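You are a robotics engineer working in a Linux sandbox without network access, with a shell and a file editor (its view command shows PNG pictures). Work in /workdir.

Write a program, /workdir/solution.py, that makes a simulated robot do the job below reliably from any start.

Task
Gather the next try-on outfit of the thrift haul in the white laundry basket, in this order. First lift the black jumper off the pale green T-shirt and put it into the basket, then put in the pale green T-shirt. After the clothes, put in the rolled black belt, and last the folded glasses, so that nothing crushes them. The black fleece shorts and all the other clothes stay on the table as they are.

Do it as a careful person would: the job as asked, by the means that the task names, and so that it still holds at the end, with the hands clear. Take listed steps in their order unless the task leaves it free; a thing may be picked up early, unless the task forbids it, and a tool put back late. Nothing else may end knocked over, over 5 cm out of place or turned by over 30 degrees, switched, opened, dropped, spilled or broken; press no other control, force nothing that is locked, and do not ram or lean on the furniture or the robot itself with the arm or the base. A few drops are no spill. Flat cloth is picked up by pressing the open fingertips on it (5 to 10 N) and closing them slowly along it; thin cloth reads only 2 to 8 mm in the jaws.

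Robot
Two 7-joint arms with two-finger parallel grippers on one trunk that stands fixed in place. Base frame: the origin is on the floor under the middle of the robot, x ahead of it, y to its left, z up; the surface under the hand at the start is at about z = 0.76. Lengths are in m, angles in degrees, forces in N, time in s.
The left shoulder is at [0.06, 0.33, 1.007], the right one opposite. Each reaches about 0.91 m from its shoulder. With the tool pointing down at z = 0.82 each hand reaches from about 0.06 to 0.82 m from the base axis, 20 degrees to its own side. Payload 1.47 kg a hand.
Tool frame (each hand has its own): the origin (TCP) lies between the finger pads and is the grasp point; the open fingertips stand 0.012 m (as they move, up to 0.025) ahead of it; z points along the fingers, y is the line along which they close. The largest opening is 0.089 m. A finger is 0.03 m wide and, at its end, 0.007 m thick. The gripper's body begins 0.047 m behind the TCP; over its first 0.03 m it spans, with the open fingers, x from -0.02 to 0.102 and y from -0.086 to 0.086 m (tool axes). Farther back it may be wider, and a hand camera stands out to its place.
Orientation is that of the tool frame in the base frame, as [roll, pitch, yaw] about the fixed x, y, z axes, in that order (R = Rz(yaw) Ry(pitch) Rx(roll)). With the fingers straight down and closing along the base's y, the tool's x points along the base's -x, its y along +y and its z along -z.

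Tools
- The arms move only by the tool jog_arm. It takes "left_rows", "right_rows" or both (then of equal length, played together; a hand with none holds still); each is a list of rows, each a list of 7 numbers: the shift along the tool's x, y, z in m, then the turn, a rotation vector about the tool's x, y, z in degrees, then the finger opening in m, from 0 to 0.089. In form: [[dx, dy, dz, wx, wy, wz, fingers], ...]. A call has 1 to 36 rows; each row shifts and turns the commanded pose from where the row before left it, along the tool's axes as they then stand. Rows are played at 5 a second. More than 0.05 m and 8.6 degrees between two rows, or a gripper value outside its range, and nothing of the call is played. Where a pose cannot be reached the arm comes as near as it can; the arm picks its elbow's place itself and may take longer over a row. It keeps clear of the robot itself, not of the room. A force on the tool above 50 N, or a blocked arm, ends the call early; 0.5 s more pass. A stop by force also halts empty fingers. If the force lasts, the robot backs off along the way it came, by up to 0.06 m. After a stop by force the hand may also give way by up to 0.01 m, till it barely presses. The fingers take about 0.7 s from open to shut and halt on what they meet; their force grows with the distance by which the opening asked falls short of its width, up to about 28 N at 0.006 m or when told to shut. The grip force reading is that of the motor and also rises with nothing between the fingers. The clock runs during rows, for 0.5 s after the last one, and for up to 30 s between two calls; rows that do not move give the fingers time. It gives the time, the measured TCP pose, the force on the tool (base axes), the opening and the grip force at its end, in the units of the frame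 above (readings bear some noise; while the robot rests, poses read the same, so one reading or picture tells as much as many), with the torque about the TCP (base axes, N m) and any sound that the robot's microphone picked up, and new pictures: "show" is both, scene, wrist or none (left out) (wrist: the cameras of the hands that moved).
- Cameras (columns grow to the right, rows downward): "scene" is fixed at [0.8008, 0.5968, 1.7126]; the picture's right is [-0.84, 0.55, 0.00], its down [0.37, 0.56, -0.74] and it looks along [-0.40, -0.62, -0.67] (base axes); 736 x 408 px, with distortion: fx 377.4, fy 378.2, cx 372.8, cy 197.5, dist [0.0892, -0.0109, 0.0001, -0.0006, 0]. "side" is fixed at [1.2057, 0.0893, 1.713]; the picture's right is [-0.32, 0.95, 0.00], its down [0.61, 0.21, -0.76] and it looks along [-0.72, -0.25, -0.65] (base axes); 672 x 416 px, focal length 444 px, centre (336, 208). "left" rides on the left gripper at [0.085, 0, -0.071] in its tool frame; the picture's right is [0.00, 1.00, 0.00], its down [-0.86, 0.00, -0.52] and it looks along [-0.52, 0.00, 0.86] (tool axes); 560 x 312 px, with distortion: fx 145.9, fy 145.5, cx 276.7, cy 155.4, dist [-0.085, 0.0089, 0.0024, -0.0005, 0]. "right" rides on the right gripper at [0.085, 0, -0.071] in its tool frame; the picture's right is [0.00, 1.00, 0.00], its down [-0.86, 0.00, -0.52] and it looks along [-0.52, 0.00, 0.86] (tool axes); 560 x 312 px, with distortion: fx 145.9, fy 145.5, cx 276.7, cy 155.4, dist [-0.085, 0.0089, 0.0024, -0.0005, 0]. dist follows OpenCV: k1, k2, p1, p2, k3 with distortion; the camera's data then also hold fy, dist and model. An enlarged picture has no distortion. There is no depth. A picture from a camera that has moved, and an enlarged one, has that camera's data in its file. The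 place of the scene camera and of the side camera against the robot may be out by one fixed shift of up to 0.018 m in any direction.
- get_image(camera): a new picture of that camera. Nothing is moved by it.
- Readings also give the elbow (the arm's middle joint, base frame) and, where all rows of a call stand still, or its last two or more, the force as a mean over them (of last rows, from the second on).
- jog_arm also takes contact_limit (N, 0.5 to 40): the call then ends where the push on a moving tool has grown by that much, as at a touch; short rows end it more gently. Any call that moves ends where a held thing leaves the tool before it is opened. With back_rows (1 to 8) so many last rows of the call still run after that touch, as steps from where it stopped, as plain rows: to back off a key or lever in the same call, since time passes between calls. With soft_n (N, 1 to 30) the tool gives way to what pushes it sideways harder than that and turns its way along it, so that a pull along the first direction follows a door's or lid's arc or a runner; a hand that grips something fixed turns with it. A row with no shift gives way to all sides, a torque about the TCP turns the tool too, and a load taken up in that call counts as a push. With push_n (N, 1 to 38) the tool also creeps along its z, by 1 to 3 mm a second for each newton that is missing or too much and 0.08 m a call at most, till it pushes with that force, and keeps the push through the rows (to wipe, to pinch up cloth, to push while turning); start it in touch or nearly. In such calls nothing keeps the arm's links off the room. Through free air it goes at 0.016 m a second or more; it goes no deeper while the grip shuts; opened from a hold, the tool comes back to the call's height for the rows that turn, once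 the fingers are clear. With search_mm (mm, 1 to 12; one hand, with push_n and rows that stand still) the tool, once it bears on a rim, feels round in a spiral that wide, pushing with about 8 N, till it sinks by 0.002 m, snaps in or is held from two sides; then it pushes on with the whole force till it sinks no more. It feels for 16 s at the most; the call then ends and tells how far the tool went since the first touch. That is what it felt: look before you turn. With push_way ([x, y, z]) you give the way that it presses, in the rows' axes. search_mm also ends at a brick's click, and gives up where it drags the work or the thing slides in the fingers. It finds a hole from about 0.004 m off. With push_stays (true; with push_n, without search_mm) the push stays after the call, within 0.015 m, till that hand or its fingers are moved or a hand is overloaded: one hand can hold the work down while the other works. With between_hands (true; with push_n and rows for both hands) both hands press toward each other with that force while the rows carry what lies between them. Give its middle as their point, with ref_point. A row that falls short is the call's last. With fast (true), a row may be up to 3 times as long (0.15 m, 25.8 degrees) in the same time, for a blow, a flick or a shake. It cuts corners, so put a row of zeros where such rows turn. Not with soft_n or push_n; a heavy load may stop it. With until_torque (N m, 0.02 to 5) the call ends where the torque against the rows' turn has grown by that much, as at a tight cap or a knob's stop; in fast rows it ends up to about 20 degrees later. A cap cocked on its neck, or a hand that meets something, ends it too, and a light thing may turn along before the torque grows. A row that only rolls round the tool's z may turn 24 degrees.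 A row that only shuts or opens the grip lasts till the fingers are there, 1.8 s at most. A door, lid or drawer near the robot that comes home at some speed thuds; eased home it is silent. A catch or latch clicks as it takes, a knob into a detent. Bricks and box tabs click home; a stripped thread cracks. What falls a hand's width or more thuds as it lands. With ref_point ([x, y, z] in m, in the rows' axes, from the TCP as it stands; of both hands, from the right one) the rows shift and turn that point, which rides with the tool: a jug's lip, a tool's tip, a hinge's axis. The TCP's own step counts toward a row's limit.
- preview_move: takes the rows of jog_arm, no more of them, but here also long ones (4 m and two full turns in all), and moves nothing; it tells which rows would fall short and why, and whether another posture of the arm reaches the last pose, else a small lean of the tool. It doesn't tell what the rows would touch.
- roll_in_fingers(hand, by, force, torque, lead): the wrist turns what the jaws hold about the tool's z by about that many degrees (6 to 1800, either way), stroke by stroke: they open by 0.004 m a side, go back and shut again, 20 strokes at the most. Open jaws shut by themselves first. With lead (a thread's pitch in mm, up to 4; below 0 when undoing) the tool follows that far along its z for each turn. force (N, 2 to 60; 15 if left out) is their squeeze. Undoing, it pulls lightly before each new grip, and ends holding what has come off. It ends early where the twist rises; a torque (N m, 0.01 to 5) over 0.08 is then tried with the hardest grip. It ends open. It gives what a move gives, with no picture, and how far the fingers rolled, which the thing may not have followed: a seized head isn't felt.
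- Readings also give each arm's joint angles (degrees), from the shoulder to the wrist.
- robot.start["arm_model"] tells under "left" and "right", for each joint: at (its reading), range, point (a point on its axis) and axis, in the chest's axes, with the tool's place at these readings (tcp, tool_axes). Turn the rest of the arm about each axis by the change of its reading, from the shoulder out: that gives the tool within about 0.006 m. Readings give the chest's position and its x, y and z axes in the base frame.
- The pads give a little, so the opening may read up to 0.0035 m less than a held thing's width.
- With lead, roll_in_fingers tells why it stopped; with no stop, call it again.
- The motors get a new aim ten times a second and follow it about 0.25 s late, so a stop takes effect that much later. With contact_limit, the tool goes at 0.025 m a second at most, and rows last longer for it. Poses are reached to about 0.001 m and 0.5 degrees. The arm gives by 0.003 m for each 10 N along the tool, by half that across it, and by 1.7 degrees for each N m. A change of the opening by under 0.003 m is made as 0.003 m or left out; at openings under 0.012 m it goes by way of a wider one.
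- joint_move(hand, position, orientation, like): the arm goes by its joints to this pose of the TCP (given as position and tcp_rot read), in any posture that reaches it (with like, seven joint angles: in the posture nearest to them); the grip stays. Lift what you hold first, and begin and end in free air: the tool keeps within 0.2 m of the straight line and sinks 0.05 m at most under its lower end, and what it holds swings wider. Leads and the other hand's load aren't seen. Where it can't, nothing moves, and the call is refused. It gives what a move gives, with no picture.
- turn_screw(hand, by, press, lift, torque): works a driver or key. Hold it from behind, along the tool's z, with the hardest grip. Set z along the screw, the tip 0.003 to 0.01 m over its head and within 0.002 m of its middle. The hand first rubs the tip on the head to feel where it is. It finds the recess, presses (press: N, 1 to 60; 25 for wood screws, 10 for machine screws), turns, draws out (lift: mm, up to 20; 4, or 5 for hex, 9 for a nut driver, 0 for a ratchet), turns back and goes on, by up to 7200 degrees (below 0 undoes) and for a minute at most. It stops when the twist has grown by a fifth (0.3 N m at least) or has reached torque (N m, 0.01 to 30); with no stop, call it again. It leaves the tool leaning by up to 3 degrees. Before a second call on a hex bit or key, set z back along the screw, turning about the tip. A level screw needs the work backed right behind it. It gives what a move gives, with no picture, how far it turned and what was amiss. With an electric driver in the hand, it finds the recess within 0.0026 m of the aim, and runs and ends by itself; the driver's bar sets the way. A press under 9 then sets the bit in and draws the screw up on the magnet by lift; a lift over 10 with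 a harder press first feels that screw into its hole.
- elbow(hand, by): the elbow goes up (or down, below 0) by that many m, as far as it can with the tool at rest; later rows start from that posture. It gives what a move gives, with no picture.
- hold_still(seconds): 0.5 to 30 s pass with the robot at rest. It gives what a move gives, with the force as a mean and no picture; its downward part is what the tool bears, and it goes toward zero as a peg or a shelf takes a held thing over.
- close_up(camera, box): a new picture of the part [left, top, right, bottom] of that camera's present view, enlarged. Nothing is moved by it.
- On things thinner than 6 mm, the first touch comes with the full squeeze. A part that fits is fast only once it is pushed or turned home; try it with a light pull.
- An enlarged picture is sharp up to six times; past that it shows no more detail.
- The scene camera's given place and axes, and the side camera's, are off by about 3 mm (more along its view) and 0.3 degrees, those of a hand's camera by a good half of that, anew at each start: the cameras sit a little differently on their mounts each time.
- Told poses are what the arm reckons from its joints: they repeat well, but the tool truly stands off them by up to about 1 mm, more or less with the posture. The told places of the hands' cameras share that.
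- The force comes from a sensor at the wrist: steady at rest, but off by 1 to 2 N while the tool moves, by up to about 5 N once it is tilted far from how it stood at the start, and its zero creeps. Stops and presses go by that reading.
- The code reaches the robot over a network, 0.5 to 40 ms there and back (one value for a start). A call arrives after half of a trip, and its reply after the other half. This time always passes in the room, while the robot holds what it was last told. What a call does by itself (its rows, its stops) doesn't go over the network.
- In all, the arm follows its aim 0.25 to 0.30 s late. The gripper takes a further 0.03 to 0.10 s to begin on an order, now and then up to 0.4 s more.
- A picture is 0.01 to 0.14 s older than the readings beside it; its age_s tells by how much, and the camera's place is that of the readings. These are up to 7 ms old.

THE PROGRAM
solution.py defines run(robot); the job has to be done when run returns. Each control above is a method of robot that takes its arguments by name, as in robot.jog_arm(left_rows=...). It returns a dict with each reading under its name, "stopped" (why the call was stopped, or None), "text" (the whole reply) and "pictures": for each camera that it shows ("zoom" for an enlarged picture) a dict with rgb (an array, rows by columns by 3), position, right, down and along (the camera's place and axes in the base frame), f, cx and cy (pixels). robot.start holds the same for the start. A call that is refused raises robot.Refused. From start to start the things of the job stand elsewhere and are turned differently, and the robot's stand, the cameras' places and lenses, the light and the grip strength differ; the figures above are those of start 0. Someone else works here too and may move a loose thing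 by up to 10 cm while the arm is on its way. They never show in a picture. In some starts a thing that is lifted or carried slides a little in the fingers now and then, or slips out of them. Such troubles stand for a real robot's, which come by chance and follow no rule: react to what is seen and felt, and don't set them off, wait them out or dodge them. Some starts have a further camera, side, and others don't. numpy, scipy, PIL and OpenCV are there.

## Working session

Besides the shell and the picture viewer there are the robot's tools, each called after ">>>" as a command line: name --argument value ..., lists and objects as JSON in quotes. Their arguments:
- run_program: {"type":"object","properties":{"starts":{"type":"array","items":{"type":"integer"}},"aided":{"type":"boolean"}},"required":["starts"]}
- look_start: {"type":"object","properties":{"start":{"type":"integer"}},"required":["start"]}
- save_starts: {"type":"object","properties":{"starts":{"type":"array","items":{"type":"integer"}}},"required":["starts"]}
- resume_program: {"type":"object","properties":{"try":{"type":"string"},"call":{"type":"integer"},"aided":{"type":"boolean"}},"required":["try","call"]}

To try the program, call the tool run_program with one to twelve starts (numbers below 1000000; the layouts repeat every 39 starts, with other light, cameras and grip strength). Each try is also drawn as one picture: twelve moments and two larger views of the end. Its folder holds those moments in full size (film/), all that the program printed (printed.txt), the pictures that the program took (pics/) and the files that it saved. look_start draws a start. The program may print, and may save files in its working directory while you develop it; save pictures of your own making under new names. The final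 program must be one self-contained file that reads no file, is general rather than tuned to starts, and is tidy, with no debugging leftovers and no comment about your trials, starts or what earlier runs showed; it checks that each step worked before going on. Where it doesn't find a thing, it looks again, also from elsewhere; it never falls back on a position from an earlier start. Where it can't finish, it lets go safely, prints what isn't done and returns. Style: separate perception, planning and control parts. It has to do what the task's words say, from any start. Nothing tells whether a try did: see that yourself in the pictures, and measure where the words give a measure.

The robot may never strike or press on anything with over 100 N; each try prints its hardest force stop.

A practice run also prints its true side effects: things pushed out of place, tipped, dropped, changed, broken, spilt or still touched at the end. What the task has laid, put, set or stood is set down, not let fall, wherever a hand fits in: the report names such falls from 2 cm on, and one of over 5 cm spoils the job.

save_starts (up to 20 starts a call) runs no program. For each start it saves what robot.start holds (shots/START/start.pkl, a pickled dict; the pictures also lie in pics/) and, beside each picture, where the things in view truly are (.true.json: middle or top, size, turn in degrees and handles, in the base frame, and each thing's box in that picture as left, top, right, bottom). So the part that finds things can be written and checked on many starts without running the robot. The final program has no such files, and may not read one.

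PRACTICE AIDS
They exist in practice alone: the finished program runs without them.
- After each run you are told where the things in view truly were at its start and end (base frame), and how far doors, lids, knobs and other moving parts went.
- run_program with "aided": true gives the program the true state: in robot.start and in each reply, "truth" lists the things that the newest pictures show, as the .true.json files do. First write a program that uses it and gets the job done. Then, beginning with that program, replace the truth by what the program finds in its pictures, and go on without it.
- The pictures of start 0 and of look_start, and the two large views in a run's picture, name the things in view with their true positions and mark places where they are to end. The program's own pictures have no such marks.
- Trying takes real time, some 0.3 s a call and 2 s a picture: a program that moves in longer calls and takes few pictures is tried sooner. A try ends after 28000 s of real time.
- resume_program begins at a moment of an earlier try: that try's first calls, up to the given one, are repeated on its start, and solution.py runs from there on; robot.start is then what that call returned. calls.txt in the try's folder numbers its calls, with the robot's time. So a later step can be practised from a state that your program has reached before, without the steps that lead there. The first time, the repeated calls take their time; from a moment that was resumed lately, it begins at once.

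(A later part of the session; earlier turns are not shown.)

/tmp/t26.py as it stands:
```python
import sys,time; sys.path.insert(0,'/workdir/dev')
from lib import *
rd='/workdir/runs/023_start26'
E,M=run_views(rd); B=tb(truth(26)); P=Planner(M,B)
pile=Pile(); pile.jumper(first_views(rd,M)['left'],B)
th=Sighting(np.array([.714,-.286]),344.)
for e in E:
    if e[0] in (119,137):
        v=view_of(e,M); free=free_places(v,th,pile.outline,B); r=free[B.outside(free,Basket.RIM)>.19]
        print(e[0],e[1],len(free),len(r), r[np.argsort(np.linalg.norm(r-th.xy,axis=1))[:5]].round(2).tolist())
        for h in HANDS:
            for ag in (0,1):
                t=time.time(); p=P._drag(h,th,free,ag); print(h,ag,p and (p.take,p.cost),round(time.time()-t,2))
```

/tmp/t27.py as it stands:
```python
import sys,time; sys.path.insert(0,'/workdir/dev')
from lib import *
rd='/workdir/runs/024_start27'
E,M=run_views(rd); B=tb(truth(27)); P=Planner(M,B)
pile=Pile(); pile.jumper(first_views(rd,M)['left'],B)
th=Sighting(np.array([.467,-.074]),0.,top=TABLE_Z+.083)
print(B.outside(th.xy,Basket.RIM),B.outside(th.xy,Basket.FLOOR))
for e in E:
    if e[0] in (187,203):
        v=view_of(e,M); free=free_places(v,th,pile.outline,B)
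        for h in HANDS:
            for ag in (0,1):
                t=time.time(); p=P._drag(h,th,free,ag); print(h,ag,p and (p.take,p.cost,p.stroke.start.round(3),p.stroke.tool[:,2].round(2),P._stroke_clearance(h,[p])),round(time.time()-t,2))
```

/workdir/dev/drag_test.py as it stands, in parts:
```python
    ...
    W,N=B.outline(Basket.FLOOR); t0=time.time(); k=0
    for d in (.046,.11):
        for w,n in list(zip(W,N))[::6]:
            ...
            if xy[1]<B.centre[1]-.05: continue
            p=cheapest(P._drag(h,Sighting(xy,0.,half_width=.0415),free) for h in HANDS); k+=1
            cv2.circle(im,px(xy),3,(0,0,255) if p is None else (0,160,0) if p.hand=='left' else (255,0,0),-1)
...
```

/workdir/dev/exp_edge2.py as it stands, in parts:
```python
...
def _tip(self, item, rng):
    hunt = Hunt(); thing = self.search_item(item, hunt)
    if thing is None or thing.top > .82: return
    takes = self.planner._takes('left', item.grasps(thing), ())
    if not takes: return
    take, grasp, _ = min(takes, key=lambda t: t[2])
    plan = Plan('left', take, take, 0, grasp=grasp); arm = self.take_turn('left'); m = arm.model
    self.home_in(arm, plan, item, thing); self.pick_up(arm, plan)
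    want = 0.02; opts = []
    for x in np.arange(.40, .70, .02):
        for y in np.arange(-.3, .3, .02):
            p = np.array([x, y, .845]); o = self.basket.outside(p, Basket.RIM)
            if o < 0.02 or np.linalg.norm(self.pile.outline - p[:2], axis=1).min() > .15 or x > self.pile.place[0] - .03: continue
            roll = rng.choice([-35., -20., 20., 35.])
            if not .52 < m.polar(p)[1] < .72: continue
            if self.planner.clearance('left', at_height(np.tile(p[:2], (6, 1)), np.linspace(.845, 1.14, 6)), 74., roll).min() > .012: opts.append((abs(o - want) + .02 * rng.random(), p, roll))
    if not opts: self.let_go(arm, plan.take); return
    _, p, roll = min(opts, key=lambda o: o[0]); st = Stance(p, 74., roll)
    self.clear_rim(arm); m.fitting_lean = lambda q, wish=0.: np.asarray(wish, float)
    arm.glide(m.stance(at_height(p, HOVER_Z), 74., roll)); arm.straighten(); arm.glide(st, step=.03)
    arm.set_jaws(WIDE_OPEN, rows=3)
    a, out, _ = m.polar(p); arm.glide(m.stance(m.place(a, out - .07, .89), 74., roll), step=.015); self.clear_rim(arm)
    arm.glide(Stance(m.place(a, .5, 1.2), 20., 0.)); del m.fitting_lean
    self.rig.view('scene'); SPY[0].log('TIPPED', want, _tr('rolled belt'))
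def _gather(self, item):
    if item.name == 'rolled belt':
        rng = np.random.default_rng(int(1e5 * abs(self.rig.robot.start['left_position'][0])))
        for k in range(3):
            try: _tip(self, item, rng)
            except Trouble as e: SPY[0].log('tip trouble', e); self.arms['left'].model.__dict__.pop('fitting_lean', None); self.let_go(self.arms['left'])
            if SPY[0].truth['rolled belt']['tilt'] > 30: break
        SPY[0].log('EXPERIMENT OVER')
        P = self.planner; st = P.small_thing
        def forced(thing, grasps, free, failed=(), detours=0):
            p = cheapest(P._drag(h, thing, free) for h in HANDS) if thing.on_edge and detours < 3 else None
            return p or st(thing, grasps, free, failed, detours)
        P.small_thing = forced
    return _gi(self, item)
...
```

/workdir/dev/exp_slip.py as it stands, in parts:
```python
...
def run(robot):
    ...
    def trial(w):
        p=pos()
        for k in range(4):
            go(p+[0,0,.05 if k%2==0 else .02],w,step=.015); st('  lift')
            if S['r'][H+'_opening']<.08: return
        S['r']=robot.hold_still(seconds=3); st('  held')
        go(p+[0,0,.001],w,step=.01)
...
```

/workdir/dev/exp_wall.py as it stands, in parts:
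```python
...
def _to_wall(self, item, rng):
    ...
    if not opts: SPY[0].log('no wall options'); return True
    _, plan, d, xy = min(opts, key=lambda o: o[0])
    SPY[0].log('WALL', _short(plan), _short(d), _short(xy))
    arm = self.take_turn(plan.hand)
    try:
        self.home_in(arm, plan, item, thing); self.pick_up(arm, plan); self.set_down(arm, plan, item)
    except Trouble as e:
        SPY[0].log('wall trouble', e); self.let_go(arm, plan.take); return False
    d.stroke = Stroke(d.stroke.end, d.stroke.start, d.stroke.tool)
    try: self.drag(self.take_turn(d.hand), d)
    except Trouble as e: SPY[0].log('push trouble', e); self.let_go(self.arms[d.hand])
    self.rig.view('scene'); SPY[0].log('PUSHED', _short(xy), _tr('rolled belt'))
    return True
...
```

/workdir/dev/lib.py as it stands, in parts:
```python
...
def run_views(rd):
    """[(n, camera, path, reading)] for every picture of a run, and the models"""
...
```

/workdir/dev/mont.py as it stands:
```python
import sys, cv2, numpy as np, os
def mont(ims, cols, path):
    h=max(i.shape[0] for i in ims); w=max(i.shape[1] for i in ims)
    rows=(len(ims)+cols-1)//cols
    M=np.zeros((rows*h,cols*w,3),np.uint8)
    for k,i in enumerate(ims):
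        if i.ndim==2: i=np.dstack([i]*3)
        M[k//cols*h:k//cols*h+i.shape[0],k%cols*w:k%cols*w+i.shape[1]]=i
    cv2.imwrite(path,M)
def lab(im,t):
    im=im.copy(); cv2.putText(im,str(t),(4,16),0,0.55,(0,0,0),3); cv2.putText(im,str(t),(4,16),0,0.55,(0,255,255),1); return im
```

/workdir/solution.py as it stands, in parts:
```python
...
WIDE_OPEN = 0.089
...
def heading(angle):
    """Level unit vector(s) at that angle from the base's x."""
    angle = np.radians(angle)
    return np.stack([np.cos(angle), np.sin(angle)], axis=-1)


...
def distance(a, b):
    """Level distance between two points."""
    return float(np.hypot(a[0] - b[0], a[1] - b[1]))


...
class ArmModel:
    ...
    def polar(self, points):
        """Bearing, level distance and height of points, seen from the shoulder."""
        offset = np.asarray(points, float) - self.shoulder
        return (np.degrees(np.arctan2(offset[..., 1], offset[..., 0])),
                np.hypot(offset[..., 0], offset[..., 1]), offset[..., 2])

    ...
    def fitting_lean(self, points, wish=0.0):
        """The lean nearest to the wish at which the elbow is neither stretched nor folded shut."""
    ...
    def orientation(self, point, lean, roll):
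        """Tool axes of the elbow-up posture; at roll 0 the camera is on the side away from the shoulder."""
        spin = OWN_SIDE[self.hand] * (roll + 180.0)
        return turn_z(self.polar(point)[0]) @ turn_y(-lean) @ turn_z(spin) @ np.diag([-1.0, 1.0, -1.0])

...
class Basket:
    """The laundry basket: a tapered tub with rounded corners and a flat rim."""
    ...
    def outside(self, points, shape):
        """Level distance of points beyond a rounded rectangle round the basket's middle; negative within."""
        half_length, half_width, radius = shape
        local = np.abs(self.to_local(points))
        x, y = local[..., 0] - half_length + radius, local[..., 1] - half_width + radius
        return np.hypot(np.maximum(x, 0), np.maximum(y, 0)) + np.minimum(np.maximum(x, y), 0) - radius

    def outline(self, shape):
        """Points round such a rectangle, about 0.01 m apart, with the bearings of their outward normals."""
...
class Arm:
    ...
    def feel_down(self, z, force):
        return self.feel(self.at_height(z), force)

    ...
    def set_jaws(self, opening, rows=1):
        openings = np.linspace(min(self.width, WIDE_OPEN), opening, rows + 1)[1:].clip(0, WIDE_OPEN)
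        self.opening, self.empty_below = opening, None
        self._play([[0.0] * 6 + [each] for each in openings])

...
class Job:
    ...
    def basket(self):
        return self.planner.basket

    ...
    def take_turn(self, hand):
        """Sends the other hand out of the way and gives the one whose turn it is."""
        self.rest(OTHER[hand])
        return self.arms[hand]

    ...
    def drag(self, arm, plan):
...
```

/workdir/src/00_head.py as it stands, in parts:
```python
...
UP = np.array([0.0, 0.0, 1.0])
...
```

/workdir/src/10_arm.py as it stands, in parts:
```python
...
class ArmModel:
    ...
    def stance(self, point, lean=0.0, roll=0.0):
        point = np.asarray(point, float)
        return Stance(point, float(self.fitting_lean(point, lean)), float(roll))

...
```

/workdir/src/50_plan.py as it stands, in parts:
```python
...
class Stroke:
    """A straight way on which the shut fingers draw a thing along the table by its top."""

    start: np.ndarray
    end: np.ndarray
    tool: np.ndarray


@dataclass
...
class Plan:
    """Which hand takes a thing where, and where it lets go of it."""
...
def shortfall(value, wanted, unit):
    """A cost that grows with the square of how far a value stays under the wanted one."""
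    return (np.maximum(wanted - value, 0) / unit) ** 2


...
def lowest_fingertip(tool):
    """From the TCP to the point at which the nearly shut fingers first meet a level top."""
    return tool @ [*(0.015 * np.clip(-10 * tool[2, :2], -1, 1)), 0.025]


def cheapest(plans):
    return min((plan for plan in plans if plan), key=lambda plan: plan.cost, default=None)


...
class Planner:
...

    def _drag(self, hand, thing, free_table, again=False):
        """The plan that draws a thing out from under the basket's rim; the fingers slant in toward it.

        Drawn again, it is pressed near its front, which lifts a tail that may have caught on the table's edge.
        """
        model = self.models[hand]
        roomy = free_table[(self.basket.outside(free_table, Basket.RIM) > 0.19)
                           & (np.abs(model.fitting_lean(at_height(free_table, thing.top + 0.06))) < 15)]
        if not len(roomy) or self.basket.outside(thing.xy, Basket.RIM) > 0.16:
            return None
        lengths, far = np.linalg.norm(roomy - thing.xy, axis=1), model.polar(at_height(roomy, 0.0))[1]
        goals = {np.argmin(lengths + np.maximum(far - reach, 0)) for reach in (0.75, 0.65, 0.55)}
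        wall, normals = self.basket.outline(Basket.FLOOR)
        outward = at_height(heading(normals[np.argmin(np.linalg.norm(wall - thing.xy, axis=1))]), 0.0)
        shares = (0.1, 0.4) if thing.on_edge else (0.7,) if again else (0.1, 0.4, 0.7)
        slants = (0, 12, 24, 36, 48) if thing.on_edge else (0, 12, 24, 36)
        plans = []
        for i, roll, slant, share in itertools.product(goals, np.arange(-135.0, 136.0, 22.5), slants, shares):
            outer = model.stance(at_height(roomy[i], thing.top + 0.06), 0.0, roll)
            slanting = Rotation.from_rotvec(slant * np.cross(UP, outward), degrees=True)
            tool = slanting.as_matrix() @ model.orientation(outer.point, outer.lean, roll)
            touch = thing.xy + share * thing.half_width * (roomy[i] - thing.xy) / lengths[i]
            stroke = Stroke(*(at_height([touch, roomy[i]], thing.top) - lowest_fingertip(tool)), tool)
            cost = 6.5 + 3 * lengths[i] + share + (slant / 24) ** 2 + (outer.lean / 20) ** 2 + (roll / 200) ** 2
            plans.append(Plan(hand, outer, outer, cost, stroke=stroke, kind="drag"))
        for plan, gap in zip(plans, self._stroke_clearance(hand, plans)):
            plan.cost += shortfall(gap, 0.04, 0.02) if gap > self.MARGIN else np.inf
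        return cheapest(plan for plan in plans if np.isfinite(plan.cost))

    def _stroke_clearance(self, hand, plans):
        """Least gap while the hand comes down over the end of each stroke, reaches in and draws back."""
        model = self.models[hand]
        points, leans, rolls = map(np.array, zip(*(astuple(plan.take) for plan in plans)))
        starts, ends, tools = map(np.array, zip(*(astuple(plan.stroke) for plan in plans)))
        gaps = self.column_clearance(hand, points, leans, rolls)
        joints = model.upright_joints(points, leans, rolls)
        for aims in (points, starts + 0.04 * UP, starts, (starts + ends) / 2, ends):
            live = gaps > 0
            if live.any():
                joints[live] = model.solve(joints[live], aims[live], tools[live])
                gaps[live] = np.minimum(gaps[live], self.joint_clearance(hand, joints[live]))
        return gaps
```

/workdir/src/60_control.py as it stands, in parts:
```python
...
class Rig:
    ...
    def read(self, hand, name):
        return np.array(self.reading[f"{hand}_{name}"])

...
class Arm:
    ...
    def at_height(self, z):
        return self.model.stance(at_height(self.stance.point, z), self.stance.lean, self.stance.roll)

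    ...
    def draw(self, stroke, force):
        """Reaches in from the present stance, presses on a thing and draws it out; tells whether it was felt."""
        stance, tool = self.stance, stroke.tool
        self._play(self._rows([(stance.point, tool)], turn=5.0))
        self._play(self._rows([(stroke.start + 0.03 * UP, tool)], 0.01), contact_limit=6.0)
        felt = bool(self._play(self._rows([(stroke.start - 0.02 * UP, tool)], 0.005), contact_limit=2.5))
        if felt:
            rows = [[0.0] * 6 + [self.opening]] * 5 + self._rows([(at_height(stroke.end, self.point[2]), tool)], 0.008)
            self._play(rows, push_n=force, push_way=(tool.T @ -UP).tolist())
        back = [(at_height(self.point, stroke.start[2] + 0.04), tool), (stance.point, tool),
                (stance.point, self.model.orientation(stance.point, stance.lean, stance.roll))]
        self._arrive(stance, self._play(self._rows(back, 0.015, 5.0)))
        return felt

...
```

>>> run_program --starts '[16,55,94,20,27]' --aided true

```text
start 16: the program ran to its end; ended at 237 s after 200 calls; force stops 0; side effects: belt is still touched; picture: runs/025_start16/film.png
truly, at the start (base frame, m): black jumper middle [0.607, 0.122, 0.787], its own corners (two of the hem, then the upper outer ends) [[0.62, 0.183, 0.787], [0.601, 0.198, 0.788], [0.425, 0.215, 0.775], [0.817, 0.195, 0.767]], the middle of its top edge [0.626, 0.229, 0.789], 37% lying open; laundry basket middle [0.378, -0.413, 0.895], turned -83.0 degrees; pale green T-shirt middle [0.559, 0.18, 0.769], its own corners (two of the hem, then the upper outer ends) [[0.712, 0.118, 0.762], [0.716, 0.122, 0.763], [0.658, 0.113, 0.764], [0.655, 0.11, 0.766]], the middle of its top edge [0.675, 0.322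, 0.781], 33% lying open; rolled belt middle [0.279, -0.009, 0.779], turned 46.0 degrees; folded glasses middle [0.278, 0.266, 0.781], turned -92.0 degrees
truly, at the end (base frame, m): black jumper middle [0.382, -0.479, 0.799], its own corners (two of the hem, then the upper outer ends) [[0.455, -0.591, 0.772], [0.365, -0.434, 0.793], [0.285, -0.335, 0.766], [0.506, -0.476, 0.766]], the middle of its top edge [0.416, -0.376, 0.767], 25% lying open; laundry basket middle [0.378, -0.413, 0.895], turned -83.0 degrees; pale green T-shirt middle [0.404, -0.42, 0.859], its own corners (two of the hem, then the upper outer ends) [[0.275, -0.397, 0.836], [0.405, -0.392, 0.778], [0.382, -0.508, 0.877], [0.401, -0.524, 0.879]], the middle of its top edge [0.46, -0.444, 0.862], 23% lying open; rolled belt middle [0.252, 0.548, 1.32], turned 52.0 degrees; folded glasses middle [0.278, 0.266, 0.781], turned -92.0 degrees
Not in the basket: rolled belt, folded glasses.

start 55: the program ran to its end; ended at 389 s after 234 calls; force stops 0; side effects: none; picture: runs/025_start55/film.png
truly, at the start (base frame, m): black jumper middle [0.607, 0.122, 0.787], its own corners (two of the hem, then the upper outer ends) [[0.62, 0.183, 0.787], [0.601, 0.198, 0.788], [0.425, 0.215, 0.775], [0.817, 0.195, 0.767]], the middle of its top edge [0.626, 0.229, 0.789], 37% lying open; laundry basket middle [0.378, -0.413, 0.895], turned -83.0 degrees; pale green T-shirt middle [0.559, 0.18, 0.769], its own corners (two of the hem, then the upper outer ends) [[0.712, 0.118, 0.762], [0.716, 0.122, 0.763], [0.658, 0.113, 0.764], [0.655, 0.11, 0.766]], the middle of its top edge [0.675, 0.322, 0.781], 33% lying open; rolled belt middle [0.279, -0.009, 0.779], turned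 46.0 degrees; folded glasses middle [0.278, 0.266, 0.781], turned -92.0 degrees
truly, at the end (base frame, m): black jumper middle [0.378, -0.476, 0.801], its own corners (two of the hem, then the upper outer ends) [[0.405, -0.593, 0.767], [0.362, -0.423, 0.776], [0.264, -0.352, 0.766], [0.374, -0.441, 0.795]], the middle of its top edge [0.405, -0.335, 0.77], 24% lying open; laundry basket middle [0.378, -0.413, 0.895], turned -83.0 degrees; pale green T-shirt middle [0.425, -0.452, 0.859], its own corners (two of the hem, then the upper outer ends) [[0.278, -0.385, 0.817], [0.507, -0.415, 0.766], [0.481, -0.506, 0.833], [0.395, -0.503, 0.877]], the middle of its top edge [0.528, -0.559, 0.855], 24% lying open; rolled belt middle [0.353, -0.278, 0.823], turned 25.0 degrees; folded glasses middle [0.399, -0.317, 0.786], turned -167.0 degrees
All four things are in the basket.

start 94: the program ran to its end; ended at 265 s after 161 calls; force stops 0; side effects: none; picture: runs/025_start94/film.png
truly, at the start (base frame, m): black jumper middle [0.607, 0.122, 0.787], its own corners (two of the hem, then the upper outer ends) [[0.62, 0.183, 0.787], [0.601, 0.198, 0.788], [0.425, 0.215, 0.775], [0.817, 0.196, 0.767]], the middle of its top edge [0.626, 0.229, 0.789], 37% lying open; laundry basket middle [0.378, -0.413, 0.895], turned -83.0 degrees; pale green T-shirt middle [0.559, 0.18, 0.769], its own corners (two of the hem, then the upper outer ends) [[0.712, 0.118, 0.762], [0.716, 0.123, 0.763], [0.658, 0.113, 0.764], [0.655, 0.111, 0.766]], the middle of its top edge [0.675, 0.322, 0.781], 33% lying open; rolled belt middle [0.279, -0.009, 0.779], turned 46.0 degrees; folded glasses middle [0.278, 0.266, 0.781], turned -92.0 degrees
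truly, at the end (base frame, m): black jumper middle [0.37, -0.472, 0.813], its own corners (two of the hem, then the upper outer ends) [[0.397, -0.573, 0.771], [0.334, -0.433, 0.831], [0.3, -0.355, 0.8], [0.457, -0.41, 0.769]], the middle of its top edge [0.388, -0.384, 0.815], 20% lying open; laundry basket middle [0.378, -0.413, 0.895], turned -83.0 degrees; pale green T-shirt middle [0.424, -0.451, 0.869], its own corners (two of the hem, then the upper outer ends) [[0.33, -0.391, 0.865], [0.485, -0.46, 0.79], [0.513, -0.51, 0.783], [0.387, -0.492, 0.891]], the middle of its top edge [0.518, -0.511, 0.852], 22% lying open; rolled belt middle [0.407, -0.257, 0.783], turned 50.0 degrees; folded glasses middle [0.395, -0.281, 0.821], turned 150.0 degrees
All four things are in the basket.

start 20: the program ran to its end; ended at 296 s after 184 calls; force stops 0; side effects: none; picture: runs/025_start20/film.png
truly, at the start (base frame, m): black jumper middle [0.607, 0.172, 0.787], its own corners (two of the hem, then the upper outer ends) [[0.62, 0.233, 0.787], [0.601, 0.248, 0.788], [0.425, 0.265, 0.775], [0.817, 0.245, 0.767]], the middle of its top edge [0.626, 0.279, 0.789], 37% lying open; laundry basket middle [0.45, -0.281, 0.895], turned -7.0 degrees; pale green T-shirt middle [0.559, 0.23, 0.769], its own corners (two of the hem, then the upper outer ends) [[0.712, 0.168, 0.762], [0.716, 0.172, 0.763], [0.658, 0.163, 0.764], [0.655, 0.16, 0.766]], the middle of its top edge [0.675, 0.372, 0.781], 33% lying open; rolled belt middle [0.258, 0.123, 0.779], turned 33.0 degrees; folded glasses middle [0.309, 0.281, 0.781], turned 67.0 degrees
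truly, at the end (base frame, m): black jumper middle [0.349, -0.301, 0.796], its own corners (two of the hem, then the upper outer ends) [[0.411, -0.394, 0.768], [0.277, -0.33, 0.772], [0.332, -0.145, 0.766], [0.431, -0.28, 0.781]], the middle of its top edge [0.421, -0.263, 0.767], 23% lying open; laundry basket middle [0.45, -0.281, 0.895], turned -7.0 degrees; pale green T-shirt middle [0.407, -0.237, 0.843], its own corners (two of the hem, then the upper outer ends) [[0.333, -0.194, 0.833], [0.42, -0.216, 0.766], [0.393, -0.257, 0.849], [0.311, -0.303, 0.837]], the middle of its top edge [0.395, -0.298, 0.866], 24% lying open; rolled belt middle [0.318, -0.297, 0.859], turned -6.0 degrees; folded glasses middle [0.59, -0.314, 0.785], turned -59.0 degrees
All four things are in the basket.

start 27: the program ran to its end; ended at 365 s after 240 calls; force stops 0; side effects: none; picture: runs/025_start27/film.png
truly, at the start (base frame, m): black jumper middle [0.657, 0.122, 0.787], its own corners (two of the hem, then the upper outer ends) [[0.67, 0.183, 0.787], [0.651, 0.198, 0.788], [0.475, 0.215, 0.775], [0.867, 0.195, 0.767]], the middle of its top edge [0.676, 0.229, 0.789], 37% lying open; laundry basket middle [0.455, -0.355, 0.895], turned 97.0 degrees; pale green T-shirt middle [0.609, 0.18, 0.769], its own corners (two of the hem, then the upper outer ends) [[0.762, 0.118, 0.762], [0.766, 0.122, 0.763], [0.709, 0.113, 0.764], [0.705, 0.11, 0.766]], the middle of its top edge [0.725, 0.322, 0.781], 33% lying open; rolled belt middle [0.322, 0.039, 0.779], turned 156.0 degrees; folded glasses middle [0.321, 0.346, 0.781], turned -55.0 degrees
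truly, at the end (base frame, m): black jumper middle [0.44, -0.273, 0.802], its own corners (two of the hem, then the upper outer ends) [[0.508, -0.206, 0.806], [0.477, -0.218, 0.806], [0.4, -0.171, 0.78], [0.578, -0.305, 0.766]], the middle of its top edge [0.498, -0.202, 0.79], 22% lying open; laundry basket middle [0.455, -0.355, 0.895], turned 97.0 degrees; pale green T-shirt middle [0.478, -0.227, 0.854], its own corners (two of the hem, then the upper outer ends) [[0.414, -0.223, 0.842], [0.508, -0.184, 0.766], [0.391, -0.296, 0.864], [0.413, -0.26, 0.864]], the middle of its top edge [0.548, -0.328, 0.884], 22% lying open; rolled belt middle [0.454, -0.486, 0.783], turned -139.0 degrees; folded glasses middle [0.478, -0.466, 0.821], turned -39.0 degrees
All four things are in the basket.
```

```bash
cd /workdir; for s in 16 55 94 20 27; do echo "=== $s"; awk '/gather_garment True pale/{f=1} f' runs/025_start$s/log.txt | awk '/TIPPED|EXPERIMENT/{f=1} f' | grep  "TIPPED\|EXPERI\|small_thing\|draw\|find_belts\|!!\|NOTE\|STOPPED\|set_down\|grip" | cut -c1-170 | head -16; done;  python dev/gaps.py runs/025_start*
```

```text
=== 16
89 TIPPED 0.02 T([0.423, -0.034, 1.2] -18.0 tilt 19)
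94 find_belts [] T([0.376, 0.171, 1.339] -1.0 tilt 11)
100 find_belts [] T([0.252, 0.547, 1.32] 52.0 tilt 18)
106 find_belts [] T([0.302, 0.361, 1.339] 32.0 tilt 11)
112 find_belts [] T([0.543, 0.233, 1.341] 15.0 tilt 17)
119 find_belts [] T([0.252, 0.547, 1.32] 52.0 tilt 18)
124 find_belts [] T([0.252, 0.547, 1.32] 52.0 tilt 18)
130 find_belts [] T([0.376, 0.171, 1.339] -1.0 tilt 11)
136 find_belts [] T([0.251, 0.548, 1.32] 52.0 tilt 19)
142 find_belts [] T([0.302, 0.361, 1.338] 32.0 tilt 10)
148 find_belts [] T([0.543, 0.233, 1.341] 15.0 tilt 17)
155 find_belts [] T([0.252, 0.547, 1.32] 52.0 tilt 18)
160 find_belts [] T([0.252, 0.547, 1.32] 52.0 tilt 18)
160 EXPERIMENT OVER
170 find_belts [] T([0.376, 0.172, 1.338] -1.0 tilt 10)
176 find_belts [] T([0.252, 0.547, 1.32] 52.0 tilt 18)
=== 55
89 TIPPED 0.02 T([0.583, 0.288, 0.779] 46.0 tilt 1)
94 find_belts [S([0.571, 0.273] 44 s0.76)] T([0.583, 0.288, 0.779] 46.0 tilt 1)
98 find_belts [S([0.574, 0.274] 46 s0.77)] T([0.583, 0.288, 0.779] 46.0 tilt 1)
100 find_belts [S([0.574, 0.276] 46 s0.76)] T([0.583, 0.288, 0.779] 46.0 tilt 1)
106 grip  l [0.575, 0.277, 0.781] w0.0855 F0.1 t172
115 TIPPED 0.02 T([0.473, -0.03, 0.819] 46.0 tilt 90)
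115 EXPERIMENT OVER
126 find_belts [S([0.468, -0.035] 44 s-0.00 EDGE)] T([0.473, -0.03, 0.819] 46.0 tilt 90)
136 draw True r [0.46, 0.08, 0.903] w0.0198 F-0.2 t225
145 find_belts [S([0.47, -0.036] 48 s-0.00 EDGE)] T([0.473, -0.03, 0.819] 49.0 tilt 90)
155 draw True r [0.48, 0.08, 0.904] w0.0201 F-0.4 t256
164 find_belts [S([0.468, -0.037] 50 s-0.00 EDGE)] T([0.473, -0.031, 0.819] 49.0 tilt 90)
174 draw True r [0.46, 0.08, 0.903] w0.0205 F0.0 t288
183 find_belts [S([0.469, -0.037] 48 s-0.00 EDGE)] T([0.473, -0.032, 0.819] 49.0 tilt 90)
183 small_thing Plan(left basket ([0.469, -0.037, 0.83] l0 r90)->([0.349, -0.279, 0.837] l0 r90) c2.0) 
187 find_belts [S([0.471, -0.037] 50 s-0.00 EDGE)] T([0.473, -0.032, 0.819] 49.0 tilt 90)
=== 94
76 EXPERIMENT OVER
87 find_belts [S([0.268, -0.023] 44 s0.74)] T([0.279, -0.009, 0.779] 46.0 tilt 1)
87 small_thing Plan(left drag ([0.38, 0.08, 0.858] l0 r0)->([0.38, 0.08, 0.858] l0 r0) c7.1) 
95 draw True l [0.38, 0.082, 0.856] w0.0196 F0.4 t156
102 find_belts [S([0.375, 0.073] 44 s0.69)] T([0.386, 0.088, 0.779] 45.0 tilt 1)
102 small_thing Plan(right basket ([0.372, 0.071, 0.781] l0 r8)->([0.393, -0.273, 0.788] l0 r-40) c1.5) 
107 find_belts [S([0.375, 0.076] 44 s0.76)] T([0.386, 0.088, 0.779] 45.0 tilt 1)
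109 find_belts [S([0.376, 0.076] 44 s0.75)] T([0.386, 0.088, 0.779] 45.0 tilt 1)
112 STOPPED stopped in row 4 (right hand): the held thing left the tool; the commanded pose is now the measured one
115 grip  r [0.377, 0.076, 0.781] w0.0856 F0.0 t183
130 set_down Plan(right basket ([0.373, 0.074, 0.781] l0 r8)->([0.393, -0.273, 0.788] l0 r-40) c1.5) T([0.407, -0.257, 0.783] 50.0 tilt 1)
136 small_thing Plan(right basket ([0.279, 0.264, 0.789] l0 r-19)->([0.393, -0.273, 0.796] l0 r40) c1.2) 
147 grip  r [0.276, 0.26, 0.79] w0.0456 F2.5 t236
161 set_down Plan(right basket ([0.276, 0.26, 0.789] l0 r-15)->([0.393, -0.273, 0.796] l0 r40) c1.2) T([0.395, -0.281, 0.821] 150.0 tilt 1)
=== 20
88 TIPPED 0.02 T([0.603, -0.088, 0.779] -37.0 tilt 1)
93 find_belts [S([0.59, -0.082] 322 s0.74)] T([0.603, -0.088, 0.779] -37.0 tilt 1)
97 find_belts [S([0.59, -0.082] 320 s0.73)] T([0.603, -0.088, 0.779] -37.0 tilt 1)
97 EXPERIMENT OVER
108 find_belts [S([0.59, -0.082] 320 s0.74)] T([0.603, -0.088, 0.779] -37.0 tilt 1)
108 small_thing Plan(left drag ([0.58, 0.1, 0.858] l0 r90)->([0.58, 0.1, 0.858] l0 r90) c8.6) 
117 draw True l [0.58, 0.102, 0.855] w0.0195 F-0.4 t191
125 find_belts [S([0.582, 0.084] 338 s0.74)] T([0.595, 0.083, 0.779] -19.0 tilt 1)
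125 small_thing Plan(left basket ([0.579, 0.085, 0.781] l0 r3)->([0.312, -0.297, 0.788] l0 r60) c6.5) 
130 find_belts [S([0.581, 0.085] 340 s0.77)] T([0.595, 0.083, 0.779] -19.0 tilt 1)
132 find_belts [S([0.582, 0.085] 340 s0.74)] T([0.595, 0.083, 0.779] -19.0 tilt 1)
138 grip  l [0.582, 0.084, 0.781] w0.0857 F-0.2 t216
154 set_down Plan(left basket ([0.579, 0.086, 0.781] l0 r5)->([0.312, -0.297, 0.788] l0 r60) c6.5) T([0.318, -0.297, 0.859] -6.0 tilt 21)
159 small_thing Plan(right basket ([0.318, 0.275, 0.789] l0 r1)->([0.582, -0.314, 0.796] l0 r60) c0.0) 
170 grip  r [0.309, 0.278, 0.792] w0.0443 F3.9 t266
184 set_down Plan(right basket ([0.309, 0.276, 0.789] l0 r1)->([0.582, -0.314, 0.796] l0 r60) c0.0) T([0.59, -0.314, 0.785] -59.0 tilt 0)
=== 27
90 TIPPED 0.02 T([0.569, -0.047, 0.779] -156.0 tilt 1)
95 find_belts [S([0.587, -0.04] 200 s0.79)] T([0.569, -0.047, 0.779] -156.0 tilt 1)
100 find_belts [S([0.587, -0.04] 202 s0.79)] T([0.569, -0.047, 0.779] -156.0 tilt 1)
100 EXPERIMENT OVER
111 find_belts [S([0.587, -0.04] 202 s0.79)] T([0.569, -0.047, 0.779] -156.0 tilt 1)
111 small_thing Plan(left drag ([0.64, 0.12, 0.858] l0 r68)->([0.64, 0.12, 0.858] l0 r68) c8.3) 
120 draw True l [0.64, 0.122, 0.854] w0.0197 F0.0 t190
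128 find_belts [S([0.637, 0.111] 212 s0.73)] T([0.62, 0.102, 0.779] -148.0 tilt 1)
128 small_thing Plan(left relay ([0.64, 0.113, 0.781] l0 r53)->([0.48, 0.16, 0.789] l0 r71) c8.2) 
133 find_belts [S([0.639, 0.115] 210 s0.76)] T([0.62, 0.102, 0.779] -148.0 tilt 1)
135 find_belts [S([0.64, 0.116] 216 s0.64)] T([0.62, 0.102, 0.779] -148.0 tilt 1)
141 grip  l [0.639, 0.115, 0.781] w0.0860 F0.5 t214
150 set_down Plan(left relay ([0.643, 0.117, 0.781] l0 r50)->([0.48, 0.16, 0.789] l0 r71) c8.2) T([0.465, 0.142, 0.779] -129.0 tilt 1)
156 find_belts [S([0.479, 0.155] 228 s0.72)] T([0.465, 0.142, 0.779] -129.0 tilt 1)
156 small_thing Plan(right basket ([0.481, 0.157, 0.781] l0 r1)->([0.472, -0.47, 0.788] l0 r-60) c0.9) 
162 find_belts [S([0.478, 0.159] 230 s0.74)] T([0.465, 0.142, 0.779] -129.0 tilt 1)
runs/025_start16
runs/025_start20
runs/025_start27
runs/025_start55
runs/025_start94
```

```bash
cd /workdir && python - <<'EOF'
import json
for l in open('runs/025_start55/calls.jsonl'):
    d=json.loads(l)
    if 130<=d['n']<=136 or 150<=d['n']<=155:
        h='right'
        print(d['n'],d['tool'],list(d['args']),d.get(h+'_position'),d.get(h+'_tcp_rot'),d.get(h+'_opening'),d.get(h+'_wrist_force'),(d['stopped'] or '')[:30],[ (t['centre'],t['yaw'],t['tilt']) for t in d.get('truth',[]) if 'belt' in t['name']], d['clock'])
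EOF
python - <<'EOF'
import sys; sys.path.insert(0,'/workdir/dev')
from lib import *
E,M=run_views('/workdir/runs/025_start55')
ims=[]
for e in E:
    if e[0] in (125,126,186,187):
        ims.append(lab(cv2.resize(cv2.imread(e[2]),None,fx=1.2,fy=1.2),str(e[0])))
mont(ims,2,'/workdir/out/a.png')
EOF
```

```text
130 jog_arm [] [0.4607, 0.0784, 1.1401] [179.9, 0.0, 45.7] 0.0198 [-0.6, 0.2, -0.6]  [([0.473, -0.03, 0.819], 46.0, 90)] 211.1
131 jog_arm [] [0.4602, 0.0808, 0.9041] [-179.8, 0.0, 45.7] 0.0198 [-0.8, -0.3, 0.0]  [([0.473, -0.03, 0.819], 46.0, 90)] 213.2
132 jog_arm [] [0.4597, 0.0799, 0.9026] [-179.8, -0.1, 45.7] 0.0198 [-0.3, 0.0, -0.2]  [([0.473, -0.03, 0.819], 46.0, 90)] 214.0
133 jog_arm ['contact_limit'] [0.4679, -0.0073, 0.9034] [179.8, -0.2, 45.8] 0.0198 [-0.5, 0.4, -0.2] stopped in row 11 (right hand) [([0.474, -0.03, 0.819], 46.0, 90)] 218.5
134 jog_arm ['contact_limit'] [0.4679, -0.008, 0.9021] [179.8, -0.2, 45.8] 0.0198 [-0.2, -0.1, 0.3] stopped in row 3 (right hand): [([0.473, -0.03, 0.819], 46.0, 90)] 219.6
135 jog_arm ['push_n', 'push_way'] [0.4599, 0.0806, 0.8821] [-179.8, 0.2, 45.8] 0.0198 [-0.3, 0.1, -0.1]  [([0.473, -0.03, 0.819], 49.0, 90)] 223.5
136 jog_arm [] [0.4599, 0.0796, 0.9026] [179.8, -0.1, 45.8] 0.0198 [-0.7, 0.3, -0.2]  [([0.473, -0.03, 0.819], 49.0, 90)] 224.8
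150 jog_arm [] [0.4796, 0.0809, 0.904] [-179.9, 0.0, 44.2] 0.0201 [-0.4, 0.2, 0.1]  [([0.473, -0.03, 0.819], 49.0, 90)] 245.8
151 jog_arm [] [0.4808, 0.0786, 0.9015] [-179.9, 0.0, 44.2] 0.0201 [-0.5, -0.2, -0.5]  [([0.473, -0.03, 0.819], 49.0, 90)] 246.6
152 jog_arm ['contact_limit'] [0.4736, 0.0042, 0.9052] [-180.0, -0.5, 44.8] 0.0198 [-0.7, 0.9, 1.8] stopped in row 9 (right hand): [([0.472, -0.038, 0.821], 34.0, 86)] 250.6
153 jog_arm ['contact_limit'] [0.474, 0.0046, 0.9056] [-180.0, -0.5, 44.8] 0.0198 [-0.8, 0.6, 0.4] stopped in row 2 (right hand): [([0.473, -0.038, 0.821], 32.0, 86)] 251.6
154 jog_arm ['push_n', 'push_way'] [0.4795, 0.0797, 0.8834] [179.7, 0.2, 44.3] 0.0201 [-0.8, 0.4, -0.3]  [([0.473, -0.031, 0.819], 49.0, 90)] 255.1
155 jog_arm [] [0.4805, 0.0803, 0.904] [-179.9, -0.2, 44.3] 0.0201 [-0.7, -0.2, -0.4]  [([0.473, -0.031, 0.819], 49.0, 90)] 256.5
```

View /workdir/out/a.png

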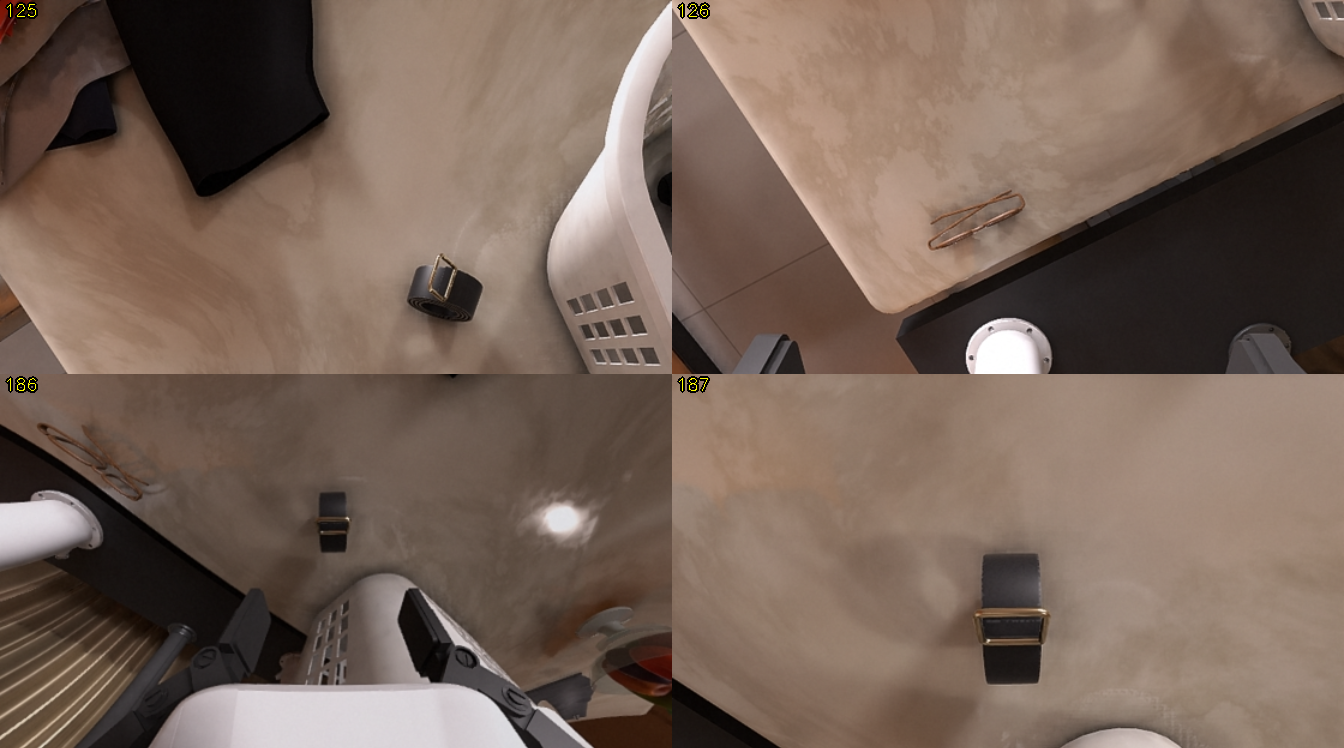

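```bash
cd /workdir && python - <<'EOF'
def sub(p,old,new):
    s=open(p).read(); assert s.count(old)==1,(p,old,s.count(old)); open(p,'w').write(s.replace(old,new))
p='src/50_plan.py'
sub(p,'''    end: np.ndarray
    tool: np.ndarray
''','''    end: np.ndarray
    tool: np.ndarray
    above: float                 # they reach in this much higher
''')
sub(p,'''        shares = (0.1, 0.4) if thing.on_edge else (0.7,) if again else (0.1, 0.4, 0.7)
        slants = (0, 12, 24, 36, 48) if thing.on_edge else (0, 12, 24, 36)
''','''        shares, slants, above = (0.7,) if again else (0.1, 0.4, 0.7), range(0, 37, 12), 0.025
        if thing.on_edge:    # a standing roll is narrow, and its buckle may point up
            shares, slants, above = (0.1, 0.4), range(0, 61, 12), 0.05
''')
sub(p,"outer = model.stance(at_height(roomy[i], thing.top + 0.06), 0.0, roll)","outer = model.stance(at_height(roomy[i], thing.top + above + 0.035), 0.0, roll)")
sub(p,"- lowest_fingertip(tool)), tool)","- lowest_fingertip(tool)), tool, above)")
sub(p,"starts, ends, tools = map(","starts, ends, tools, aboves = map(")
sub(p,"starts + 0.04 * UP, starts,","starts + aboves[:, None] * UP, starts,")
p='src/60_control.py'
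sub(p,"[(stroke.start + 0.03 * UP, tool)]","[(stroke.start + stroke.above * UP, tool)]")
sub(p,"stroke.start[2] + 0.04), tool)","stroke.start[2] + stroke.above), tool)")
sub('dev/exp_wall.py','d.stroke.tool)','d.stroke.tool, d.stroke.above)')
EOF
awk 'length>120{print FILENAME": "FNR}' src/*.py; python /tmp/t27.py | cut -c1-220; sed -e 's/Sighting(xy,0.,half_width=.0415)/Sighting(xy,0.,top=TABLE_Z+.083)/; s/(.046,.11)/(.04,.09)/' dev/drag_test.py > dev/drag_test2.py; python dev/drag_test2.py 1 2 8 26 27 28 38 13 33 0
```

```text
-0.012556963509650243 0.04744303649034973
left 0 (Stance(point=array([0.48 , 0.14 , 0.928]), lean=0.0, roll=112.5), np.float64(12.796674781656787), array([ 0.479, -0.057,  0.872]), array([ 0.09, -0.74, -0.67]), array([0.02063937])) 0.12
left 1 (Stance(point=array([0.48 , 0.14 , 0.928]), lean=0.0, roll=112.5), np.float64(12.796674781656787), array([ 0.479, -0.057,  0.872]), array([ 0.09, -0.74, -0.67]), array([0.02063937])) 0.11
right 0 None 0.06
right 1 None 0.06
left 0 (Stance(point=array([0.48 , 0.14 , 0.928]), lean=0.0, roll=112.5), np.float64(12.796674781656787), array([ 0.479, -0.057,  0.872]), array([ 0.09, -0.74, -0.67]), array([0.02063937])) 0.12
left 1 (Stance(point=array([0.48 , 0.14 , 0.928]), lean=0.0, roll=112.5), np.float64(12.796674781656787), array([ 0.479, -0.057,  0.872]), array([ 0.09, -0.74, -0.67]), array([0.02063937])) 0.11
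right 0 None 0.06
right 1 None 0.06
```

View /workdir/out/a.png

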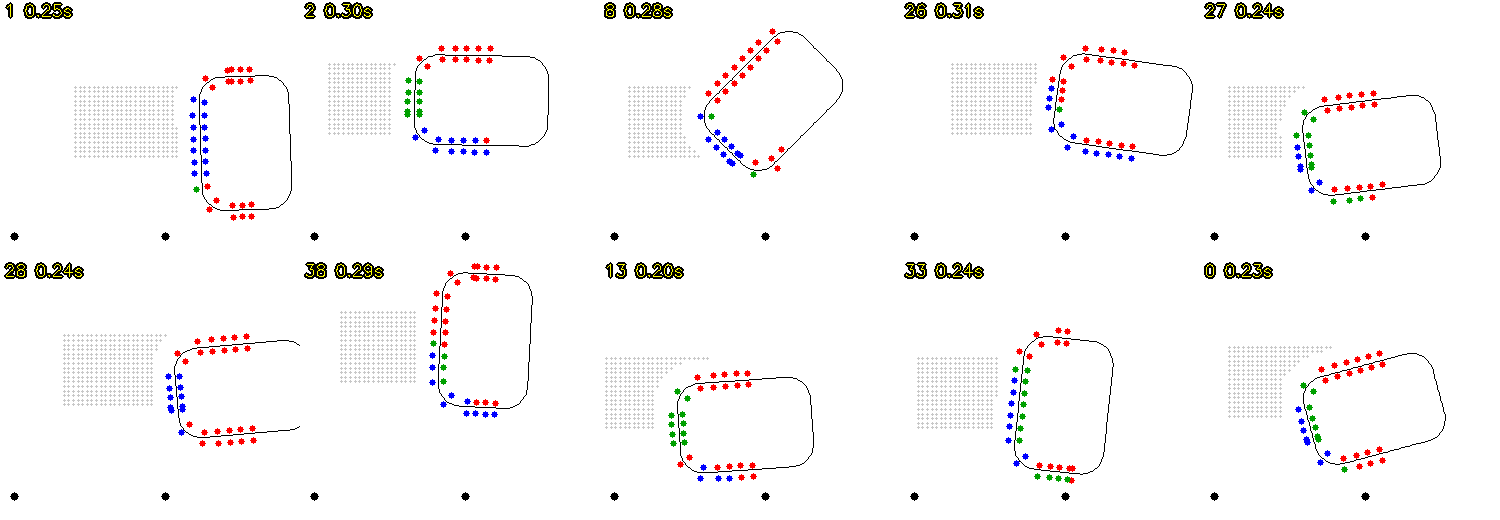

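```bash
cd /workdir && python - <<'EOF'
p='src/50_plan.py'
s=open(p).read()
a=s.index("    def _drag(self"); b=s.index("    def _stroke_clearance")
new='''    def _drag(self, hand, thing, free_table, again=False):
        """The plan that draws a thing out from under the basket's rim."""
        model = self.models[hand]
        roomy = free_table[(self.basket.outside(free_table, Basket.RIM) > 0.19)
                           & (np.abs(model.fitting_lean(at_height(free_table, thing.top + 0.06))) < 15)]
        if not len(roomy) or self.basket.outside(thing.xy, Basket.RIM) > 0.16:
            return None
        lengths, far = np.linalg.norm(roomy - thing.xy, axis=1), model.polar(at_height(roomy, 0.0))[1]
        goals = {np.argmin(lengths + np.maximum(far - reach, 0)) for reach in (0.75, 0.65, 0.55)}
        plans = [plan for i in goals for plan in self._strokes(hand, thing, roomy[i], again)]
        for plan, gap in zip(plans, self._stroke_clearance(hand, plans)):
            plan.cost += shortfall(gap, 0.04, 0.02) if gap > self.MARGIN else np.inf
        return cheapest(plan for plan in plans if np.isfinite(plan.cost))

    def _strokes(self, hand, thing, goal, again):
        """Plans that draw a thing toward a goal, with the fingers slanting in toward the basket's wall.

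        Drawn again, it is pressed near its front, which lifts a tail that may have caught on the table's edge.
        A standing roll needs only a short stroke, and the fingers reach in over a buckle that may point up.
        """
        model, length = self.models[hand], distance(goal, thing.xy)
        shares, slants, above, stretch = (0.7,) if again else (0.1, 0.4, 0.7), range(0, 37, 12), 0.025, length
        if thing.on_edge:
            shares, slants, above, stretch = (0.1, 0.4), range(0, 61, 12), 0.05, min(length, 0.12)
        wall, normals = self.basket.outline(Basket.FLOOR)
        along_wall = at_height(heading(normals[np.argmin(np.linalg.norm(wall - thing.xy, axis=1))] + 90.0), 0.0)
        for roll, slant, share in itertools.product(np.arange(-135.0, 136.0, 22.5), slants, shares):
            outer = model.stance(at_height(goal, thing.top + above + 0.035), 0.0, roll)
            slanting = Rotation.from_rotvec(slant * along_wall, degrees=True).as_matrix()
            tool = slanting @ model.orientation(outer.point, outer.lean, roll)
            tips = thing.xy + np.outer([share * thing.half_width, stretch], (goal - thing.xy) / length)
            stroke = Stroke(*(at_height(tips, thing.top) - lowest_fingertip(tool)), tool, above)
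            cost = 6.5 + 3 * length + share + (slant / 24) ** 2 + (outer.lean / 20) ** 2 + (roll / 200) ** 2
            yield Plan(hand, outer, outer, cost, stroke=stroke, kind="drag")

'''
open(p,'w').write(s[:a]+new+s[b:])
s=open('dev/exp_edge2.py').read()
s+='''
import builtins
def range(*a): return (48,) if a == (0, 61, 12) else builtins.range(*a)
'''
s=s.replace("    arm.set_jaws(WIDE_OPEN, rows=3)\n","    arm.set_jaws(WIDE_OPEN, rows=3); arm.feel_down(.80, 4.0)\n")
s=s.replace("    if not takes: return\n","""    if not takes:
        d = self.planner._drag('left', thing, self.free_table)
        if d: self.drag(self.take_turn('left'), d)
        return
""").replace("for k in range(3):","for k in range(4):")
open('dev/exp_edge2.py','w').write(s)
EOF
awk 'length>120{print FILENAME": "FNR}' src/*.py; python /tmp/t27.py | cut -c1-220; python /tmp/t26.py | cut -c1-200; python dev/plan_test.py 13 16 27;  cat src/*.py dev/spy.py dev/trace.py dev/exp_edge2.py > solution.py
```

```text
-0.012556963509650243 0.04744303649034973
left 0 (Stance(point=array([0.48 , 0.14 , 0.928]), lean=0.0, roll=112.5), np.float64(12.79667478165679), array([ 0.479, -0.057,  0.872]), array([ 0.09, -0.74, -0.67]), array([0.02063937])) 0.1
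left 1 (Stance(point=array([0.48 , 0.14 , 0.928]), lean=0.0, roll=112.5), np.float64(12.79667478165679), array([ 0.479, -0.057,  0.872]), array([ 0.09, -0.74, -0.67]), array([0.02063937])) 0.1
right 0 None 0.05
right 1 None 0.05
left 0 (Stance(point=array([0.48 , 0.14 , 0.928]), lean=0.0, roll=112.5), np.float64(12.79667478165679), array([ 0.479, -0.057,  0.872]), array([ 0.09, -0.74, -0.67]), array([0.02063937])) 0.1
left 1 (Stance(point=array([0.48 , 0.14 , 0.928]), lean=0.0, roll=112.5), np.float64(12.79667478165679), array([ 0.479, -0.057,  0.872]), array([ 0.09, -0.74, -0.67]), array([0.02063937])) 0.09
right 0 None 0.05
right 1 None 0.05
119 right 150 100 [[0.72, -0.1], [0.7, -0.1], [0.74, -0.1], [0.68, -0.1], [0.76, -0.1]]
left 0 None 0.14
left 1 None 0.05
right 0 (Stance(point=array([ 0.56 , -0.08 ,  0.858]), lean=0.0, roll=-45.0), np.float64(8.900220329096769)) 0.2
right 1 (Stance(point=array([ 0.56 , -0.08 ,  0.858]), lean=0.0, roll=-45.0), np.float64(9.20263431852472)) 0.08
137 left 137 87 [[0.72, -0.1], [0.7, -0.1], [0.74, -0.1], [0.68, -0.1], [0.76, -0.1]]
left 0 None 0.13
left 1 None 0.05
right 0 (Stance(point=array([ 0.56 , -0.08 ,  0.858]), lean=0.0, roll=-45.0), np.float64(8.900220329096769)) 0.21
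right 1 (Stance(point=array([ 0.56 , -0.08 ,  0.858]), lean=0.0, roll=-45.0), np.float64(9.20263431852472)) 0.08
13 l e[-9  0] p[-9  0] c0.0 | lD7.1 l1.4 ov4 | l2.1 ov4 0.6s
16 r e[9 0] p[4 0] c2.0 | lD7.0 r1.0 ov-1 | r0.9 ov-0 0.7s
27 l e[10  1] p[9 0] c0.0 | lD7.0 r2.1 ov5 | l>4.1 r0.6 ov-3 0.5s
```

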